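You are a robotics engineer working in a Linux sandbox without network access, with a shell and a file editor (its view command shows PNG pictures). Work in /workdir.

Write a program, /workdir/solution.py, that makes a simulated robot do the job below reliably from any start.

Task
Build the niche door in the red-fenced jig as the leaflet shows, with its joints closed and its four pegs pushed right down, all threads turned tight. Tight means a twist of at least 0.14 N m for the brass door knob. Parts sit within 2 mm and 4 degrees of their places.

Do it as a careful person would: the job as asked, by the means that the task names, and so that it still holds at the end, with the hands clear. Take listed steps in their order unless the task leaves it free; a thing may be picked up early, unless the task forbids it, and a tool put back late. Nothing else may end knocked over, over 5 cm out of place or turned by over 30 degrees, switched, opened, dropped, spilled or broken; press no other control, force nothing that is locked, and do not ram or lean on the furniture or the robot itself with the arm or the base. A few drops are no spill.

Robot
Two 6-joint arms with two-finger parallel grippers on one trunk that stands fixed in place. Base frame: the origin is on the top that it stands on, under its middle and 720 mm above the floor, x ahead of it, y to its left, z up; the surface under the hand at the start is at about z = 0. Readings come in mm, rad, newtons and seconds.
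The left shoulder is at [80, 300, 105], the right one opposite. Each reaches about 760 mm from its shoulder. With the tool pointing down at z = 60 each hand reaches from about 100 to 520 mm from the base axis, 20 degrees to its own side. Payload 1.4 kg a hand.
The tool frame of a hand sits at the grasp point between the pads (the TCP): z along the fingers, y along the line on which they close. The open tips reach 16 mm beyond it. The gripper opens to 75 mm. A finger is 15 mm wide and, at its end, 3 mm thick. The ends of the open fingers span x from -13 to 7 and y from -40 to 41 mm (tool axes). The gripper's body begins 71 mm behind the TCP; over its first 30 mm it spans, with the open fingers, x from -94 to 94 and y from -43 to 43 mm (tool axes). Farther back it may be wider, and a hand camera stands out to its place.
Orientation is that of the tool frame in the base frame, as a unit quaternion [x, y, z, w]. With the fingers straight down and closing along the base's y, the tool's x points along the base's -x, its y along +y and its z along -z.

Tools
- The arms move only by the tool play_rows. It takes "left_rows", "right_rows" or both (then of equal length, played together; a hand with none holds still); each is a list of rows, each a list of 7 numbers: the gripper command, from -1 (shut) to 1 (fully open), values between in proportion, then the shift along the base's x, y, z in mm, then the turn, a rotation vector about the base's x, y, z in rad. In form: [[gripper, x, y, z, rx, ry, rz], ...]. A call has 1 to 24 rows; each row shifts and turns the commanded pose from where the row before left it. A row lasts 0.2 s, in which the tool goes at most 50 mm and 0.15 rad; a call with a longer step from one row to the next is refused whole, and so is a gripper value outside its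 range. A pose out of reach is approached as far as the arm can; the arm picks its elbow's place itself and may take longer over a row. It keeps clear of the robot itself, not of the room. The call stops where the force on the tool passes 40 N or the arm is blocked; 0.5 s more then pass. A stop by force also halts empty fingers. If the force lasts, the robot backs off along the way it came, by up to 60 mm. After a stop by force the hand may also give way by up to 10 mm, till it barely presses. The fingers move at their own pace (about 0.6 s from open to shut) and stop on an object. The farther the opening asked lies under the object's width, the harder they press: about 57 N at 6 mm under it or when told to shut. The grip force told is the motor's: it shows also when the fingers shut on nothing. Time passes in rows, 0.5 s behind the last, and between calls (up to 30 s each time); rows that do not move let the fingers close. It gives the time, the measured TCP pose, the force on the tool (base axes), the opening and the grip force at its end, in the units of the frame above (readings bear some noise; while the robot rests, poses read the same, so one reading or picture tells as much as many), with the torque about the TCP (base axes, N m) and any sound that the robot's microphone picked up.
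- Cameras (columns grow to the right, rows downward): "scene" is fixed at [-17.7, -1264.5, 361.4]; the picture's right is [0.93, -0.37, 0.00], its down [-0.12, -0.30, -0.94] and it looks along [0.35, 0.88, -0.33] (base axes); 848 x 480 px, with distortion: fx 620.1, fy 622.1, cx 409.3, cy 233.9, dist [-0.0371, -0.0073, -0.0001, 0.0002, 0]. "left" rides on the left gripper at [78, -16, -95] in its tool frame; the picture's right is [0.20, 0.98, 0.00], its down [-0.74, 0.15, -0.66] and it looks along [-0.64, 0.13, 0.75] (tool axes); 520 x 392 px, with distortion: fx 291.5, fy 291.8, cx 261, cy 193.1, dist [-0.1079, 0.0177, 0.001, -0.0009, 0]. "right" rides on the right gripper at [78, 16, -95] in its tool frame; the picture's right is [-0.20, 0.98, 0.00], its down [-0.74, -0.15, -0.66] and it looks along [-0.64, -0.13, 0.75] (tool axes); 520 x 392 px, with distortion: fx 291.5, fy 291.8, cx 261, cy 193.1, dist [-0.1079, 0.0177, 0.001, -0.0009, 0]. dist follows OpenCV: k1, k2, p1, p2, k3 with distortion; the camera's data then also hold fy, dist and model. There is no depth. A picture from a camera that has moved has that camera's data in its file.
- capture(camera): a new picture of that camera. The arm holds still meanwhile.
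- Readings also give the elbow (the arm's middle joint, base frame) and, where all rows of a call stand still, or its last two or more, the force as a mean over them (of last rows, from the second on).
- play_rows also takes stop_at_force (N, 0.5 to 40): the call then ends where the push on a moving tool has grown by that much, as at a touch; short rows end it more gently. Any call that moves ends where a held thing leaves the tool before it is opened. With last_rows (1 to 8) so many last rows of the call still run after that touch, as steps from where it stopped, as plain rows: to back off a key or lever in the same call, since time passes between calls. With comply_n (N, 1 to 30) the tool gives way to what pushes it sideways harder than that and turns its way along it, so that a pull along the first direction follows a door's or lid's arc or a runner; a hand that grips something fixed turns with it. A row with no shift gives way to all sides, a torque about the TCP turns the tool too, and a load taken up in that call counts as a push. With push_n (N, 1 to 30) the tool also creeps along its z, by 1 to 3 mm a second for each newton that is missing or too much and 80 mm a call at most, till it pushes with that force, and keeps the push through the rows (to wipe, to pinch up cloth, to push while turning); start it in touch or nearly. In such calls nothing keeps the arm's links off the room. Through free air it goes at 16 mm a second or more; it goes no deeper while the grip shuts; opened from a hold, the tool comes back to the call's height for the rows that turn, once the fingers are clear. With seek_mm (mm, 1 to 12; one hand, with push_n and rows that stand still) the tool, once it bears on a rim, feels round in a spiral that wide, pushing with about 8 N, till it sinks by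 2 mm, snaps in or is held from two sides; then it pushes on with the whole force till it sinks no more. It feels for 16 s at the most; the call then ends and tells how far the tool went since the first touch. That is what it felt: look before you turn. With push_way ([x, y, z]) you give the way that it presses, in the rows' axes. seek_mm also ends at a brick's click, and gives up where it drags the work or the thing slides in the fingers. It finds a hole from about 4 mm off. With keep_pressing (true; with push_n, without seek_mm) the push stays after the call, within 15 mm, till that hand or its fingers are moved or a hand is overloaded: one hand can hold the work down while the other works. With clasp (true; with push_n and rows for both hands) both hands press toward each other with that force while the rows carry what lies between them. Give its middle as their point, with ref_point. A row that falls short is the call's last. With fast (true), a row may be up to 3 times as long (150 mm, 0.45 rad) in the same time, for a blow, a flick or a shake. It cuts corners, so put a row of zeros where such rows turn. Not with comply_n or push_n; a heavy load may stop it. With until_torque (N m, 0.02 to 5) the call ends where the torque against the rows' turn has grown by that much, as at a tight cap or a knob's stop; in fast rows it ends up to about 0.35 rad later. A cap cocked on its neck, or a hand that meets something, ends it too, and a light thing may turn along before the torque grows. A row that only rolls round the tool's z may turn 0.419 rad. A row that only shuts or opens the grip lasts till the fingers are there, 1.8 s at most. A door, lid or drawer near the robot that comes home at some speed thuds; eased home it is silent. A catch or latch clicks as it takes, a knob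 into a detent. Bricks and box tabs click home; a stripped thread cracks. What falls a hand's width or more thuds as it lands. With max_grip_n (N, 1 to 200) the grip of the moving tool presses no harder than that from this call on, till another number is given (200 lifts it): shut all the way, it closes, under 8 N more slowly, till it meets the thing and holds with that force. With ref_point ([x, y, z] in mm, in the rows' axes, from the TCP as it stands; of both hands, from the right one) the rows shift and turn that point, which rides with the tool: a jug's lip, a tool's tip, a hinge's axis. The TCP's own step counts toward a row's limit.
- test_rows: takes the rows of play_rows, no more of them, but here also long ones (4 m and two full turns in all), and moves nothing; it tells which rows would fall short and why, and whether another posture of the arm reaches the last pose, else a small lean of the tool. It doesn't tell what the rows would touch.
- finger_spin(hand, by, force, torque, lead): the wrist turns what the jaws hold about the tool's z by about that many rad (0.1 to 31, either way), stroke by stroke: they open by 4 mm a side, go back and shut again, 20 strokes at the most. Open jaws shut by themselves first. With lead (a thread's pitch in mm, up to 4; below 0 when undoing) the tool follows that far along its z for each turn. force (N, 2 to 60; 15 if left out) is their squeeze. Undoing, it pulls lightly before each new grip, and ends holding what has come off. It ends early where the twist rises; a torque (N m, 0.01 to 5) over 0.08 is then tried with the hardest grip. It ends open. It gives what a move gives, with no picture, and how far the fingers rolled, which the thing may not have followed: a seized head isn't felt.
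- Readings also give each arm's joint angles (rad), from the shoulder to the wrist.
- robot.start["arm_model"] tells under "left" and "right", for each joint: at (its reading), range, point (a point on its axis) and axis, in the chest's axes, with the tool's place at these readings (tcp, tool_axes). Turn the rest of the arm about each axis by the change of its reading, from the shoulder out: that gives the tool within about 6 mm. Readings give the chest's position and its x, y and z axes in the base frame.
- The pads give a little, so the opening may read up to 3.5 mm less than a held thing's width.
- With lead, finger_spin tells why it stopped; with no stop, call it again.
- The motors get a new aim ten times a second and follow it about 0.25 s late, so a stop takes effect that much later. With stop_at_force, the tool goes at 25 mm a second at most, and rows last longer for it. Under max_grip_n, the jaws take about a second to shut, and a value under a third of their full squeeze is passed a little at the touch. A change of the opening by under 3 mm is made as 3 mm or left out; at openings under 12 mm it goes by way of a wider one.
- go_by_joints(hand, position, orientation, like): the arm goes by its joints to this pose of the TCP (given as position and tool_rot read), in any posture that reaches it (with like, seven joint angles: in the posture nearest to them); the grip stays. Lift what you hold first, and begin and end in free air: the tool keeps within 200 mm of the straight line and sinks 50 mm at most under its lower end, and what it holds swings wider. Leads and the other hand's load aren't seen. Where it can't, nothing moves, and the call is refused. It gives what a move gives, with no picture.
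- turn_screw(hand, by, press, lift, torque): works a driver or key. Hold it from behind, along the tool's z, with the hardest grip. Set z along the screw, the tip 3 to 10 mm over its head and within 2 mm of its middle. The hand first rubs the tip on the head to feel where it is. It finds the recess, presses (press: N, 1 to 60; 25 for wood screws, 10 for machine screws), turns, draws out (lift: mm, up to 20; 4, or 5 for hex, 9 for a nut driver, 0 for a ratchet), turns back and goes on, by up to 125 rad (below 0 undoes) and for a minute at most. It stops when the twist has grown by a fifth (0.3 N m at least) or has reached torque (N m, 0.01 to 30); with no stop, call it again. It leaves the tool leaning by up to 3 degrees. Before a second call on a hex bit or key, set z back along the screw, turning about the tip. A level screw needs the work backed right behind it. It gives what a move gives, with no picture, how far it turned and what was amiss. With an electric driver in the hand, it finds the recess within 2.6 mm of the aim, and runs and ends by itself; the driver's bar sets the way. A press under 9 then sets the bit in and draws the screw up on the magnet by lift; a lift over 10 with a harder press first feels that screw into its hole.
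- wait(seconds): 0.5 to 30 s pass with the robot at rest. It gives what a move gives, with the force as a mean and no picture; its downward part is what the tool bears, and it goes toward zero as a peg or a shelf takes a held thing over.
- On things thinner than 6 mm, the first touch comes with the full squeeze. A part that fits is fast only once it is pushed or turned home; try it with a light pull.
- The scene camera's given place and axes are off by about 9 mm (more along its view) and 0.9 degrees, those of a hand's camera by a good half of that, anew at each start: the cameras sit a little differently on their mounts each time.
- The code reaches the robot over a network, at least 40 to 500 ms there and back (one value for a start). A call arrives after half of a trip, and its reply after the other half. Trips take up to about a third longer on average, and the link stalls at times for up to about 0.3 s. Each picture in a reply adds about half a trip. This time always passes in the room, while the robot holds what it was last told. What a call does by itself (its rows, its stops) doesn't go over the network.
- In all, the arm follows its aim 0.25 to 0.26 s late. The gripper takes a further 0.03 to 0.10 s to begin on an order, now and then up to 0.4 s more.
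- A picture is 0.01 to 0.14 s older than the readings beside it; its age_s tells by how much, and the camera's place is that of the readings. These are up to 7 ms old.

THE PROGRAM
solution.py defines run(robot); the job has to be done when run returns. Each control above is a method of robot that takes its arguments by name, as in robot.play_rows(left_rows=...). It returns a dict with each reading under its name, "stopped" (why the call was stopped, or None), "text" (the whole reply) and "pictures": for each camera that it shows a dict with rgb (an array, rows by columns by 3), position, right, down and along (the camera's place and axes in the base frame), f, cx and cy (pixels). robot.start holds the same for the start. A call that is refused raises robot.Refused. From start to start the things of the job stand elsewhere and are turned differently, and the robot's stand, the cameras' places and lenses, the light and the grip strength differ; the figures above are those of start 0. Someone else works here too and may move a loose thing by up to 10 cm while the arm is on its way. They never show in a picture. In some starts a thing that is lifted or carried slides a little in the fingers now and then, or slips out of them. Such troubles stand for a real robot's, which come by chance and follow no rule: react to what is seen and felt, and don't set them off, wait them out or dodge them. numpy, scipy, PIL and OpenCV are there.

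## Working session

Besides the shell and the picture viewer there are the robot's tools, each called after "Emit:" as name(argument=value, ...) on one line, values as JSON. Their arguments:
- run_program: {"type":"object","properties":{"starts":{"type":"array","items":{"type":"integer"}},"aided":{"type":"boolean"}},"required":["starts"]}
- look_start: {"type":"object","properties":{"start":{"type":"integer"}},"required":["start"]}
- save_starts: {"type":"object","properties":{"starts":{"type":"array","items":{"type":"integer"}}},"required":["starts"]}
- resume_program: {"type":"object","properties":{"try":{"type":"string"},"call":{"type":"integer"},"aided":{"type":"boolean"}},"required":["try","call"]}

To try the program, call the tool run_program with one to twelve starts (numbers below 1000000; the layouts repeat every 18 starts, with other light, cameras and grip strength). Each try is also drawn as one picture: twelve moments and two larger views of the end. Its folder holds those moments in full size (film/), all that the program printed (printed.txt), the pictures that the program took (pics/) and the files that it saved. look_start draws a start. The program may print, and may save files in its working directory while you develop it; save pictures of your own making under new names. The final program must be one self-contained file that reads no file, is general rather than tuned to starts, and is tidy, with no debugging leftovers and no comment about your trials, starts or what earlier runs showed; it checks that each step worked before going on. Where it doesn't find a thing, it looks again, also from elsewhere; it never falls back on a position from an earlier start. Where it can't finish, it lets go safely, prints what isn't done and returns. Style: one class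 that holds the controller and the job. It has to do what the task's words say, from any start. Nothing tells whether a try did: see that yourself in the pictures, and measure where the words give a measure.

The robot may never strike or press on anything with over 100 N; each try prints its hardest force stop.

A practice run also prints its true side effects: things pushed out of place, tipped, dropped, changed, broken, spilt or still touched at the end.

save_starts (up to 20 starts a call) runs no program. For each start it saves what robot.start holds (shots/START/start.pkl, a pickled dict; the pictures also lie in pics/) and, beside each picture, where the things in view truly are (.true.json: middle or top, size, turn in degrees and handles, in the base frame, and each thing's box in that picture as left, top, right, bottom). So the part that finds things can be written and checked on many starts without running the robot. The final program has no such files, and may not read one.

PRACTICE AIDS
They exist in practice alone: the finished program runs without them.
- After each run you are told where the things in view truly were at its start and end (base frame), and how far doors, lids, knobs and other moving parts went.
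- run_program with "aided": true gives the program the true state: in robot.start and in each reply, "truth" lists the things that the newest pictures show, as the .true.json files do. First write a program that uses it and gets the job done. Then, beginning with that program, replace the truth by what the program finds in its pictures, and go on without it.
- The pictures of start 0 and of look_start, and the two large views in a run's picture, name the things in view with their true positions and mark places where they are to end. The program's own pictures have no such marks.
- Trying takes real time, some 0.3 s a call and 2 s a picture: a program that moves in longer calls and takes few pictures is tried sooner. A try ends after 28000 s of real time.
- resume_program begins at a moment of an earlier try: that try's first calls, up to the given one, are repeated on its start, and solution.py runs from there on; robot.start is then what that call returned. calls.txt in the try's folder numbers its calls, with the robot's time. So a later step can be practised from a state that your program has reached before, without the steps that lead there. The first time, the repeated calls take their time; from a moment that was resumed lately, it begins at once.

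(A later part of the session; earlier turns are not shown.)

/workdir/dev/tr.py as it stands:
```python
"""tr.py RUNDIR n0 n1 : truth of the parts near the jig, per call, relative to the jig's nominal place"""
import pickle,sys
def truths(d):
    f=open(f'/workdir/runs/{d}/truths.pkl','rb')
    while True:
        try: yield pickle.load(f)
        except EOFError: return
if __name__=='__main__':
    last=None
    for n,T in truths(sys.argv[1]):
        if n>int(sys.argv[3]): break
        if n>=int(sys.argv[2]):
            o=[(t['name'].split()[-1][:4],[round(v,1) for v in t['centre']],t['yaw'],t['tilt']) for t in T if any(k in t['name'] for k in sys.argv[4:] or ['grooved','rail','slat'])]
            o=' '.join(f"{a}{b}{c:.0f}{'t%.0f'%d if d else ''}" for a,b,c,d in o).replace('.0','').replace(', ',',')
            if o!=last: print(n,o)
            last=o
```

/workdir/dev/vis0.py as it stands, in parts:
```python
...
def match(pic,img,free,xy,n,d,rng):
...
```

```bash
cd /workdir; cat > dev/lt.py <<'E'
"""lt.py RUNDIR n0 n1 [kinds]: log lines merged with truth"""
import sys,re
from tr import truths
d,a,b=sys.argv[1],int(sys.argv[2]),int(sys.argv[3]);K=sys.argv[4:] or ['grooved','rail','slat'];TT={}
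try:
    for n,T in truths(d):
        if n>b: break
        if n>=a: TT[n]=T
except FileNotFoundError: pass
n=0;seen={}
for l in open(f'/workdir/runs/{d}/log.txt'):
    m=re.match(r'#(\d+) ',l)
    if m and (int(m[1])>n): n=int(m[1])
    if n>b: break
    if n<a: continue
    l=re.sub(r'\s+',' ',l.strip()).replace('[ ','[').replace(' ]',']').replace(', ',',').replace("'",'')
    if m and ' look ' not in l:
        mm=re.match(r'#(\d+) t\S+ (\w) (n\d+) (g\S+) d\[.*?\] (.*?)-> \[.*?\] F(\[.*?\]) (.*)',l)
        if mm: l=f'#{mm[1]} {mm[2]} {mm[3]} {mm[5]}F{mm[6]} {mm[7]}'
        o=[]
        for t in TT.get(int(m[1]),[]):
            if any(k in t['name'] for k in K):
                s=f"{t['name'].split()[-1][:4]}{[round(v) for v in t['centre']]}{t['yaw']:.0f}{'t%.0f'%t['tilt'] if t['tilt'] else ''}".replace(', ',',')
                o.append(s)
        new=[s for s in o if s not in seen.get('last',[])];seen['last']=o or seen.get('last',[])
        if new: l+='  T: '+' '.join(new)
    print(l[:230])
E
python dev/lt.py 027_start12 218 262
```

```text
#218 l n2 F[0.4 0. -2.6] w54.4  T: rail[442,134,22]89 rail[240,135,22]-89 slat[217,336,8]-103 slat[318,431,23]-90 slat[210,520,8]80 stil[341,233,22]-90
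#219 l n23 F[-1.8 1.2 -2.] w54.4  T: slat[334,18,44]-91t1
weak [(studded stile,134,0.15),(leaflet,22,0.0),(rail,15,0.07),(rail,91,0.2)]
#220 look l dtool [-0.36 0.88 0.39 0.09 0.17 -0.14] [(jig,47,0.6),(groo,76,0.74),(slat,324,0.77)]
hold slat True [-1.6 0.7 -1.2 0.2 -0.9 -0.1]
#221 l n1 F[0.5 -1. -0.6] w54.4  T: slat[332,18,37]-91
weak [(studded stile,123,0.14),(leaflet,17,0.0),(rail,105,0.19),(slat,320,0.15)]
#222 look l dtool [0. 0.12 0.17 0.02 0.05 -0.04] [(jig,47,0.7),(groo,72,0.74)]
#223 l n2 F[0.4 -0.1 0.7] w54.4  T: slat[332,17,32]-91t1
#224 l n1 F[1.1 -1.7 2.5] w54.4
#225 l n1 F[-1.3 0.3 1.1] w54.4  T: rail[240,135,22]-90
#226 l n1 F[0.4 0.1 2.2] w54.4  T: slat[332,17,32]-90t1
#227 l n2 F[1.2 -0.2 6.] w54.4  T: slat[332,17,27]-91t5
lean [0. -166.2 0.] [0 0 -2] 0.0 [-0. -165.7 -0.8 -0.2 -0. 0.1]
#228 l n1 {max_grip_n: 8.0} F[0.8 0.2 4.7] w54.8
#229 l n2 F[1.3 -1.1 4.7] w54.8  T: slat[332,17,27]-90t5
lean [0. -163.2 0.] [-1. 0. -2.] 3.0 [-0.2 -165.4 -1.2 -0.4 -0.4 1.4]
#230 l n6 F[1.3 -1.9 4.9] w54.8  T: slat[332,18,27]-89t5
lean [0. -161.4 0.] [-1.4 1.5 -2.] 3.0 [-0.3 -163.3 -1.1 -0.5 -0.3 1.9]
#231 l n1 F[-0.7 -1.9 2.6] w54.8  T: slat[332,19,27]-89t5
lean [0. -159.3 0.] [-1.4 1.5 -2.] 3.0 [-1. -162. -1.6 -0.5 -0.2 2.]
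#232 l n4 F[1. -2.6 5.1] w54.8  T: slat[331,21,27]-89t5
lean [0. -158. 0.] [-1.4 2.5 -2.] 3.0 [-1.2 -159.7 -1.5 -0.3 -0. 2.3]
#233 l n2 F[2.8 -4. 4.8] w54.8
lean [0. -155.7 0.] [-1.4 1.5 -2.] 3.0 [-1. -159.9 -1.3 -0.5 -0.3 2.2]
#234 l n3 F[0.8 -0.6 3.9] w54.8  T: slat[330,25,27]-88t5
lean [0. -155.9 0.] [-1.4 2.5 -2.] 3.0 [-1.9 -155.4 -1.6 0.1 0.3 2.5]
#235 l n1 F[0.5 -1.4 3.4] w54.8  T: slat[330,26,27]-88t5
lean [0. -151.4 0.] [-1.4 1.5 -2.] 3.0 [-2. -154.8 -1.7 -0.5 0. 2.6]
#236 l n3 F[-0.9 -1.1 3.7] w54.8  T: rail[239,135,22]-90 slat[330,29,27]-88t5
lean [0. -150.8 0.] [-1.4 2.5 -2.] 3.0 [-2.4 -150.8 -2.1 -0.2 0.6 2.8]
#237 l n1 F[-1.2 0.6 2.3] w54.8  T: slat[330,30,27]-88t5
lean [0. -146.8 0.] [-1.4 1.5 -2.] 3.0 [-2.5 -150.6 -2.1 -0.5 0.8 2.8]
#238 l n3 F[-0.2 -0.6 3.4] w54.8  T: slat[330,33,27]-88t5
lean [0. -146.6 0.] [-1.4 2.5 -2.] 3.0 [-3.3 -147.7 -2.4 0.1 0.8 2.6]
#239 l n2 F[0.2 -1.1 5.1] w54.8
lean [0. -143.7 0.] [-1.4 1.5 -2.] 3.0 [-3.3 -147.6 -2.3 -0.6 0.6 2.7]
#240 l n3 F[0.2 -3.8 3.9] w54.8  T: slat[329,37,27]-88t5
lean [0. -143.6 0.] [-1.4 2.5 -2.] 3.0 [-3.4 -143.8 -2.2 -0. 0.8 2.5]
#241 l n2 F[2. -2.7 4.3] w54.8
lean [0. -141.2 0.] [-1.4 1.5 -2.] 3.0 [-3. -144.2 -2. -0.3 0.8 2.6]
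#242 l n3 F[0.1 -2.4 2.2] w54.8  T: slat[329,37,27]-87t5
lean [0. -141.2 0.] [-1.4 2.5 -2.] 3.0 [-3.3 -143. -2.4 -0. 0.7 3.2]
#243 l n12 F[-0.8 -2.2 3.] w54.8  T: rail[240,135,22]-90 slat[333,37,27]-88t5
lean [0. -141.2 0.] [2. 1.5 -2.] 1.0 [1.8 -144.4 -3.1 -0.8 -0.1 2.1]
#244 l n3 F[-1.3 -2.9 3.7] w54.8
lean [0. -141.2 0.] [2. 2.5 -2.] 1.0 [1.9 -144. -3.3 -0.8 -0.3 2.]
#245 l n3 F[-0.2 -3.5 3.8] w55.2  T: rail[240,135,22]-89 slat[334,40,27]-88t5
lean [0. -128. 0.] [0. 1.5 -2.] 0.0 [2. -139.6 -2.7 -2.7 -0.3 1.2]
#246 l n1 F[0. -5.6 4.1] w55.2  T: slat[334,41,27]-88t5
lean [0. -123.6 0.] [0. 1.5 -2.] 0.0 [2.1 -139.2 -2.4 -2.9 -0.7 1.2]
#247 l n2 F[0.5 -6.2 3.5] w55.2  T: slat[335,41,27]-87t5
lean [0. -123.2 0.] [0. 3.5 -2.] 0.0 [2.4 -137.4 -3.1 -2.9 -0.9 1.5]
#248 l n3 F[-1.7 -6.6 3.5] w56.6  T: rail[443,135,22]90 slat[336,46,27]-84t5
lean [0. -121.4 0.] [0. 5.5 -2.] 0.0 [4.5 -131.9 -4.2 -2.2 -0.8 2.2]
#249 l n1 F[-0.3 -6.8 2.8] w57.2  T: slat[336,48,27]-82t5
lean [0. -115.9 0.] [0. 5.5 -2.] 0.0 [5.5 -129.3 -4. -2.3 -1.2 2.5]
#250 l n8 F[-1.8 0.1 1.4] w56.8  T: slat[337,46,27]-84t5
lean [5.5 -129.3 -0.] [0 0 0] 0.0 [5.7 -135.9 -3.7 -1.5 -0. 1.1]
#251 l n1 F[-0.8 -0.2 0.3] w62.0
#252 l n4 F[0.6 0.4 -0.1] w62.0
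weak [(jig,59,0.35),(studded stile,121,0.0),(slat,327,0.45)]
weak [(jig,59,0.35),(slat,327,0.45)]
weak [(leaflet,29,0.48)]
#253 look l dtool [-0.16 -0.06 0.55 -0.21 0.04 -0.07] [(groo,112,0.71),(rail,116,0.58)]
#254 l n3 F[1.9 -1.5 -0.1] w62.0
weak [(studded stile,171,0.0),(leaflet,38,0.15),(rail,17,0.06),(rail,130,0.41)]
weak [(jig,106,0.35),(rail,132,0.41)]
#255 look l dtool [0. -0.01 0.27 -0.1 0.02 -0.01] [(groo,149,0.77),(slat,303,0.73)]
left at [-0.2 -136.9 1. -0.3 -0. 5.9]
#256 l n5 F[1.5 -1.1 1.2] w0.0
weak [(jig,54,0.11),(studded stile,210,0.15),(leaflet,22,0.0)]
#257 look l dtool [0.13 -0.4 0.4 -0.06 -0.26 0.21] [(groo,84,0.75),(rail,166,0.74),(slat,302,0.56)]
#258 l n3 F[-0.3 0.1 -0.3] w0.0
#259 l n1 F[0.2 -0.9 0.6] w0.0
#260 l n1 F[-0.5 0.4 0.4] w0.0
#261 l n5 F[0.7 -1.4 0.3] w0.0  T: rail[239,136,22]-90 slat[335,54,27]-77t5
lean [0. -130.3 0.] [0. 1.5 0.] 0.0 [1.6 -128.6 -1. 0.3 -0.3 -0.]
#262 l n3 F[0.9 -1.6 0.4] w0.0  T: rail[238,135,22]-91 slat[331,70,27]-64t5
lean [0. -112.6 0.] [0. 1.5 0.] 0.0 [3.7 -112.1 0.5 0.2 -0.4 -0.4]
```

```bash
cd /workdir; python dev/lt.py 027_start17 201 245
```

```text
#201 r n1 {max_grip_n: 200} F[-0.1 0.9 0.9] w54.5  T: rail[443,-265,22]91 rail[237,-265,22]-90 slat[339,-212,20]-90 slat[261,38,8]90 slat[273,160,8]122 stil[339,-167,22]-90
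#202 r n2 F[-1. -1.3 -1.5] w54.5  T: slat[260,35,21]90t1
#203 r n24 F[1.8 0.9 -0.9] w54.5  T: slat[375,-178,63]8t1
#204 r n24 F[2.7 -0.2 -1.2] w54.5  T: slat[345,-363,64]-82t1
#205 r n3 F[-0.2 0. -0.4] w54.5  T: slat[341,-374,39]-90t1
#206 look r dtool [0.26 -0.12 -0.11 -0.03 -0.05 0.01] [(jig,56,0.88),(stud,200,0.96),(knob,22,0.82),(leaf,19,1.0),(rail,96,0.76),(slat,277,0.88),(slat,40,0.85)]
hold slat True [1.4 0.2 -1.2 0.3 0.3 0.1]
#207 r n2 F[0.5 0. -0.9] w54.5  T: slat[339,-380,30]-90
#208 r n1 F[2. 0.1 -0.7] w54.5  T: slat[339,-379,28]-90
#209 r n1 F[0.8 -0.6 -1.] w54.5  T: slat[339,-379,28]-90t1
#210 r n1 F[1.3 -0.3 -1.4] w54.5  T: slat[339,-380,29]-90t1
weak [(slat,16,0.19)]
#211 look r dtool [0.03 -0.45 -0.08 0. -0.1 -0.1] [(jig,47,0.83),(stud,172,0.96),(knob,20,0.95),(leaf,18,1.0),(rail,111,0.7),(slat,276,0.88)]
#212 r n1 F[0.5 0.3 -0.2] w54.5  T: slat[340,-380,26]-90t1
#213 r n1 F[2.6 -0.1 -1.6] w54.5  T: slat[338,-379,23]-90t1
#214 r n1 F[-0.8 -0.7 -1.2] w54.5  T: slat[338,-379,22]-90t1
#215 r n1 F[-0.9 -0.2 0.9] w54.5  T: slat[340,-379,20]-90
lean [0. -116.2 0.] [0 0 -2] 0.0 [0.6 -116. 0.2 -0. -0. -0.1]
#216 r n1 {max_grip_n: 8.0} F[-0.5 0.5 0.1] w54.7
#217 r n2 F[0.6 -0.6 -0.5] w54.7  T: slat[338,-378,20]-88
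lean [0. -113.2 0.] [-1. 0. -2.] 3.0 [-2. -113.1 0.2 -0.3 1. 2.5]
#218 r n6 F[1.9 -1.9 1.8] w54.7  T: rail[236,-265,22]-90 slat[338,-375,20]-87
lean [0. -109.1 0.] [-1.4 1.5 -2.] 3.0 [-2.4 -108.8 0.2 -0. 0.9 3.1]
#219 r n3 F[1.7 -2.8 1.3] w54.7  T: slat[338,-370,20]-87
lean [0. -104.8 0.] [-1.4 1.5 -2.] 3.0 [-2.5 -104.1 -0. 0.1 0.9 3.2]
#220 r n3 F[1.8 -1.2 1.7] w54.7  T: slat[338,-366,20]-87
lean [0. -100.1 0.] [-1.4 1.5 -2.] 3.0 [-2.3 -100.4 0.1 0. 0.9 3.2]
#221 r n2 F[2.3 -2.6 1.9] w54.7  T: rail[236,-264,22]-90 slat[338,-362,20]-87
lean [0. -96.4 0.] [-1.4 1.5 -2.] 3.0 [-2.3 -96.2 -0.2 0. 0.9 3.2]
#222 r n3 F[1.2 -2.3 1.5] w54.7  T: slat[338,-361,20]-86
lean [0. -92.2 0.] [-1.4 1.5 -2.] 3.0 [-2.4 -94.8 -0.1 -0.2 0.7 3.6]
#223 r n3 F[0.5 -2.7 0.7] w54.7  T: slat[338,-360,20]-85
lean [0. -91.2 0.] [-1.4 2.5 -2.] 3.0 [-2.1 -92.6 -0.4 -0.2 0.8 4.2]
#224 r n3 F[1.5 -3.3 0.5] w55.7  T: rail[237,-264,22]-90 slat[339,-357,21]-83t1
lean [0. -76.6 0.] [0. 1.5 -2.] 0.0 [1.4 -88.4 -0.2 -2.5 0.3 2.9]
#225 r n1 F[1.1 -5.5 2.] w56.1  T: slat[340,-355,21]-82t2
lean [0. -72.4 0.] [0. 1.5 -2.] 0.0 [2.1 -85.7 -0.3 -2.8 0.3 3.]
#226 r n2 F[1.8 -6.1 0.8] w58.0  T: slat[341,-349,20]-78
lean [0. -69.7 0.] [0. 3.5 -2.] 0.0 [3.8 -76.7 -0.9 -1.7 -0.4 3.6]
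#227 r n2 F[-0.5 -6.5 0.2] w58.9  T: rail[236,-264,22]-90 slat[341,-345,20]-75
lean [0. -60.7 0.] [0. 3.5 -2.] 0.0 [4.2 -70.7 -0.6 -1.7 -0.4 3.8]
#228 r n2 F[-0.2 -7.1 -0.6] w59.4  T: slat[340,-345,21]-75t1
lean [0. -54.7 0.] [0. 3.5 -2.] 0.0 [4.8 -70. -0.4 -2.7 -0.4 3.2]
#229 r n2 F[1.4 -9.5 0.9] w59.4
lean [0. -54. 0.] [0. 5.5 -2.] 0.0 [4.6 -69.2 -0.2 -2.9 -0.7 3.2]
#230 r n7 F[-0.5 -1.3 -2.] w58.9  T: rail[237,-264,22]-90 slat[341,-347,20]-77t1
lean [4.6 -69.2 -0.] [0 0 0] 0.0 [5.3 -76.3 -0.3 -1.9 0. 2.1]
#231 r n1 F[0.3 -0.9 -0.3] w62.3  T: rail[236,-264,22]-90 slat[340,-345,20]-75
#232 r n4 F[-0.4 -0.5 -1.2] w62.2  T: slat[340,-344,20]-75
weak [(slat,248,0.18)]
#233 look r dtool [0.2 0.56 -0.03 -0.03 0. 0.17] [(jig,53,0.81),(stud,186,0.98),(leaf,23,1.0),(rail,143,0.85),(slat,177,0.94)]
#234 r n3 F[2.1 -0.4 -1.2] w62.2
#235 look r dtool [0.14 0.27 -0.17 -0.03 -0.05 0.13] [(jig,89,0.87),(groo,54,0.94),(stud,235,0.95),(leaf,27,0.96),(rail,177,0.9),(slat,209,0.98),(slat,261,0.99)]
left at [0.9 -82.3 -0.3 0.1 -0. 14.9]
#236 r n5 F[1.4 -0.2 0.9] w0.0
#237 look r dtool [-0.2 0.57 -0.28 0.04 0.15 0.04] [(jig,47,0.81),(stud,267,0.97),(leaf,21,0.95),(rail,146,0.86),(slat,346,0.88),(slat,54,0.93)]
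#238 r n3 F[-0.5 -0.7 0.3] w0.0
#239 r n4 F[-1.5 -2.9 -1.1] w0.0
lean [0. -75. 0.] [0. 1.5 0.] 0.0 [-0.5 -83. -1.1 -1.2 0.6 0.3]
#240 r n2 F[-0.5 -5.5 -0.4] w0.0
lean [0. -67. 0.] [0. 1.5 0.] 0.0 [-0.1 -82.1 -0.8 -2.8 0.6 0.5]
#241 r n2 F[1.1 -7.5 -0.1] w0.0
lean [0. -66.1 0.] [0 4 0] 0.0 [-0.4 -81.3 -0.9 -2.9 0.5 0.4]
#242 r n5 F[-1.2 -13.8 0.5] w0.0
lean [0. -65.3 0.] [0 10 0] 0.0 [-0.6 -79.7 -0.7 -2.7 0.5 0.5]
#243 r n5 F[-2.1 -21.6 1.7] w0.0  T: slat[340,-344,20]-75t1
lean [0. -63.7 0.] [0 17 0] 0.0 [-0.4 -77.5 -0.2 -2.4 0.5 0.6]
#244 r n6 F[0.7 -27.1 2.] w0.0  T: slat[340,-344,21]-75t1
lean [0. -61.5 0.] [0 25 0] 0.0 [-0.1 -75.4 0.5 -2.1 0.3 0.8]
#245 r n20 F[-0.6 0.1 0.] w0.0  T: slat[340,-344,21]-75t2
lean [0. -81.4 0.] [0 0 0] 0.0 [-1. -85.2 -0.3 -0.8 0.6 0.]
```

```bash
cd /workdir; cat dev/show.py; python dev/show.py 027 12 220 222 253 255; grep "look l" runs/027_start12/log.txt | head -60 | cut -c1-220 | sed "s/[' ]\+/ /g"
```

```text
import sys,glob,cv2,numpy as np
d=glob.glob(f'/workdir/runs/{int(sys.argv[1]):03d}_start{sys.argv[2]}*')[0];ims=[]
for n in sys.argv[3:]:
    im=cv2.imread(f'{d}/o{int(n):03d}.jpg').copy();cv2.putText(im,n,(5,25),0,.9,(0,255,255),2);ims.append(im)
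c=min(2,len(ims)) if len(ims)<5 else 3
if c==3: ims=[cv2.resize(i,(520,392),interpolation=cv2.INTER_AREA) for i in ims]
while len(ims)%c: ims.append(ims[0]*0)
cv2.imwrite('/workdir/out/a.png',np.vstack([np.hstack(ims[i:i+c]) for i in range(0,len(ims),c)]))
#19 look l dtool [-3.79 -1.73 3.18 0.4 -0.34 -1.65] [( jig , 362, 0.84), ( groo , 89, 0.89)]
#17 look l dtool [ 0.6 -2.77 -3.81 0.23 -0.47 -0.89] [( jig , 289, 0.75), ( groo , 148, 0.5)]
#11 look l dtool [-0.06 0.4 -0.59 0.01 -0.13 0.45] [( jig , 440, 0.68), ( groo , 108, 0.73)]
#9 look l dtool [ 3.29 1.96 0.44 -0.16 -0.1 -0.76] [( jig , 313, 0.65), ( groo , 110, 0.64)]
#21 look l dtool [ 0.39 -0.19 0.11 0.21 0.09 -0.15] [( jig , 124, 0.94)]
#13 look l dtool [-0.65 0.61 1.25 0.34 -0.2 0.34] [( groo , 269, 0.57)]
#7 look l dtool [0. 0. 0. 0. 0. 0.] NOFIT
#15 look l dtool [-0.28 0.32 -1.3 0.37 -0.01 -0.16] [( jig , 175, 0.51)]
#23 look l dtool [0. 0. 0. 0. 0. 0.] NOFIT
#5 look l dtool [0. 0. 0. 0. 0. 0.] NOFIT
#25 look l dtool [0. 0. 0. 0. 0. 0.] NOFIT
#19 look l dtool [-3.33 7.06 0.89 -0.24 -0.04 0.88] [( jig , 363, 0.85), ( groo , 90, 1.0), ( leaf , 62, 0.97)]
#17 look l dtool [ 0.84 -0.02 -1.13 -0.18 -0.15 -0.12] [( jig , 292, 0.74), ( groo , 150, 0.55), ( leaf , 54, 0.74)]
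#7 look l dtool [ 0.91 -0.45 0.35 0.32 0.68 0.05] [( jig , 107, 0.61), ( slat , 133, 0.94)]
#9 look l dtool [-0.29 0.32 -0.75 -0.28 -0.13 -0.03] [( jig , 312, 0.64), ( groo , 110, 0.62), ( leaf , 48, 1.0), ( slat , 66, 0.89)]
#9 look l dtool [-0.42 0.47 0.25 -0.21 -0.01 0.01] [( jig , 315, 0.67), ( groo , 112, 0.71), ( leaf , 48, 1.0), ( slat , 65, 0.91), ( slat , 273, 0.68)]
#7 look l dtool [-0.4 0.08 0.62 0.41 0.33 -0.06] [( slat , 134, 0.96), ( slat , 232, 0.85)]
#11 look l dtool [ 0.28 0.44 0.59 -0.33 -0.02 0.2 ] [( jig , 441, 0.59), ( groo , 108, 0.74), ( leaf , 73, 0.71), ( slat , 157, 0.98)]
#19 look l dtool [-0.5 -1.51 0.42 -0.3 -0.05 -0.08] [( jig , 363, 0.8), ( groo , 90, 1.0), ( leaf , 62, 0.97), ( slat , 109, 0.95)]
#19 look l dtool [-0.6 -0.97 0.76 -0.33 -0.03 -0.1 ] [( jig , 357, 0.83), ( groo , 90, 1.0), ( leaf , 62, 0.97), ( slat , 109, 0.94), ( peg , 42, 0.71)]
#9 look l dtool [-0.97 1.09 0.15 -0.22 -0.04 -0.08] [( jig , 315, 0.71), ( groo , 112, 0.86), ( leaf , 48, 1.0), ( slat , 64, 0.95), ( slat , 273, 0.68), ( slat , 76, 0.91), ( peg , 33, 0.82)]
#11 look l dtool [-0.22 0.88 1.22 -0.39 0.03 0.16] [( jig , 436, 0.73), ( groo , 108, 0.86), ( leaf , 74, 0.7), ( slat , 157, 0.98), ( peg , 35, 0.77)]
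#13 look l dtool [-0.37 0.31 0.92 0.26 -0.1 0.09] [( groo , 260, 0.65), ( peg , 23, 0.78)]
#21 look l dtool [ 0.77 -0.19 0.09 0.08 0.17 -0.28] [( jig , 124, 0.69), ( leaf , 38, 1.0), ( slat , 36, 1.0), ( slat , 48, 0.9), ( peg , 33, 1.0)]
#7 look l dtool [-0.29 0.47 0.16 0.33 0.36 -0.05] [( slat , 131, 0.95), ( slat , 235, 0.85), ( peg , 36, 0.92)]
#9 look l dtool [-1. 0.72 0.15 -0.24 -0.07 -0.1 ] [( jig , 316, 0.71), ( groo , 112, 0.89), ( leaf , 48, 1.0), ( slat , 64, 0.95), ( slat , 273, 0.68), ( slat , 76, 0.95), ( peg , 33, 0.79), ( peg , 51, 1.0)]
#19 look l dtool [-0.52 -1.13 0.77 -0.33 -0.04 -0.12] [( jig , 359, 0.81), ( groo , 90, 1.0), ( leaf , 62, 0.97), ( slat , 109, 0.97), ( peg , 35, 0.74), ( peg , 51, 0.96)]
#21 look l dtool [ 0.73 -0.15 0.08 0.06 0.15 -0.24] [( jig , 125, 0.77), ( leaf , 38, 1.0), ( slat , 36, 1.0), ( slat , 48, 0.9), ( peg , 33, 1.0), ( peg , 24, 0.96)]
#19 look l dtool [-0.62 -1.03 0.75 -0.31 -0.05 -0.1 ] [( jig , 358, 0.85), ( groo , 90, 1.0), ( leaf , 62, 0.97), ( slat , 109, 0.97), ( peg , 32, 0.75), ( peg , 52, 0.9), ( peg , 26, 0.92)]
#7 look l dtool [-0.17 0.46 0.06 0.3 0.36 -0.03] [( slat , 131, 0.95), ( slat , 235, 0.85), ( peg , 36, 0.97), ( peg , 31, 0.9)]
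#11 look l dtool [-0.33 0.83 1.11 -0.39 0. 0.16] [( jig , 436, 0.76), ( groo , 108, 0.94), ( leaf , 74, 0.7), ( slat , 157, 0.98), ( peg , 35, 0.77), ( peg , 35, 1.0)]
#57 look l dtool [-0.95 1.24 1.51 -0.27 0.29 0.02] [( jig , 411, 0.51), ( groo , 191, 0.56), ( leaf , 28, 1.0), ( slat , 82, 0.74), ( slat , 285, 0.84), ( slat , 215, 0.58), ( peg , 52, 0.98)]
#59 look l dtool [-0.63 0.09 0.81 0.01 0.07 -0.12] [( leaf , 33, 0.76), ( slat , 54, 0.7), ( slat , 217, 0.77), ( peg , 48, 0.88)]
#55 look l dtool [-0.14 1.5 -0.05 -0.07 0.23 -0.06] [( jig , 392, 0.56), ( groo , 29, 0.97), ( leaf , 20, 0.95), ( slat , 70, 0.91), ( slat , 255, 0.64), ( slat , 336, 0.87), ( peg , 49, 0.75), ( peg , 21, 0.76)]
#61 look l dtool [-2.25 1.25 0.03 -0.06 0.48 -0.17] [( jig , 328, 0.62), ( groo , 81, 0.74), ( leaf , 17, 0.53)]
#53 look l dtool [-0.52 0.88 0.1 0.24 0.5 -0.02] [( slat , 135, 0.51), ( slat , 160, 0.97)]
#51 look l dtool [-0.64 -0.1 -0. 0.02 0.28 -0.02] [( slat , 100, 0.65)]
#98 look l dtool [-1.62 0.3 0.72 0.02 0.21 -0. ] [( rail , 128, 0.59), ( slat , 87, 0.67)]
#101 look l dtool [-0.35 0.17 0.87 -0.03 -0.15 0.1 ] [( rail , 135, 0.57), ( slat , 65, 0.74)]
#109 look l dtool [-0.65 -0.11 0.72 0.04 0.1 0.07] [( rail , 134, 0.6), ( slat , 78, 0.65)]
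#112 look l dtool [ 0.12 0.12 1.06 -0.05 -0.17 0.13] [( groo , 102, 0.54), ( rail , 134, 0.56), ( slat , 48, 0.75)]
#120 look l dtool [-0.85 0.67 1.01 -0.14 0.05 -0.07] [( groo , 163, 0.64), ( rail , 130, 0.58), ( slat , 62, 0.88)]
#123 look l dtool [-0.64 0.16 1.09 -0.11 -0.17 0.09] [( groo , 88, 0.57), ( rail , 134, 0.59), ( slat , 54, 0.82)]
#131 look l dtool [-0.61 -0.08 0.52 -0. 0.04 0.08] [( rail , 130, 0.58), ( slat , 66, 0.8)]
#133 look l dtool [-0.15 -0.11 0.48 -0.03 -0.02 0.02] [( rail , 132, 0.61), ( slat , 67, 0.93)]
#136 look l dtool [ 0.47 -0.19 1.37 -0.04 -0.12 0.12] [( groo , 71, 0.55), ( rail , 134, 0.6), ( slat , 50, 0.94)]
#141 look l dtool [-2.73 -0. 0.49 0.11 0.65 -0.31] [( groo , 166, 0.58), ( leaf , 16, 1.0), ( rail , 98, 0.7)]
#143 look l dtool [-0.63 -0.51 0.01 0.05 0.17 0.03] [( groo , 149, 0.82), ( leaf , 15, 0.93), ( rail , 113, 0.93)]
#160 look l dtool [-1.68 -0.07 2.06 -0.28 0.32 -0.19] [( groo , 235, 0.86), ( leaf , 14, 0.71), ( rail , 90, 0.64)]
#162 look l dtool [ 0.77 -0.28 1.28 0.04 -0.1 -0.27] [( jig , 229, 0.73), ( peg , 49, 0.65)]
#211 look l dtool [ 1.64 -0.18 -0.59 -0.28 0.06 0. ] [( jig , 174, 0.87), ( slat , 343, 0.89), ( slat , 50, 0.94), ( peg , 21, 0.95)]
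#214 look l dtool [ 0.94 0.14 -0.37 0.03 -0.06 -0.12] [( jig , 49, 0.96), ( slat , 352, 0.89), ( slat , 19, 0.58)]
#220 look l dtool [-0.36 0.88 0.39 0.09 0.17 -0.14] [( jig , 47, 0.6), ( groo , 76, 0.74), ( slat , 324, 0.77)]
#222 look l dtool [ 0. 0.12 0.17 0.02 0.05 -0.04] [( jig , 47, 0.7), ( groo , 72, 0.74)]
#253 look l dtool [-0.16 -0.06 0.55 -0.21 0.04 -0.07] [( groo , 112, 0.71), ( rail , 116, 0.58)]
#255 look l dtool [ 0. -0.01 0.27 -0.1 0.02 -0.01] [( groo , 149, 0.77), ( slat , 303, 0.73)]
#257 look l dtool [ 0.13 -0.4 0.4 -0.06 -0.26 0.21] [( groo , 84, 0.75), ( rail , 166, 0.74), ( slat , 302, 0.56)]
#274 look l dtool [ 0.47 -1.01 1.64 -0.42 -0.01 -0.14] [( jig , 131, 0.76), ( groo , 131, 0.94), ( leaf , 45, 0.62), ( rail , 157, 0.66), ( peg , 35, 0.68), ( peg , 34, 1.0)]
#276 look l dtool [-0.42 0.45 1.69 -0.32 0.17 -0.11] [( jig , 258, 0.67), ( groo , 128, 0.99), ( leaf , 61, 0.63), ( rail , 196, 0.7), ( peg , 33, 0.88), ( peg , 24, 1.0)]
#278 look l dtool [ 1.19 -0.93 1.22 0.25 -0.41 -0.15] [( jig , 258, 0.64), ( slat , 72, 0.82), ( peg , 35, 0.65), ( peg , 31, 0.77)]
```

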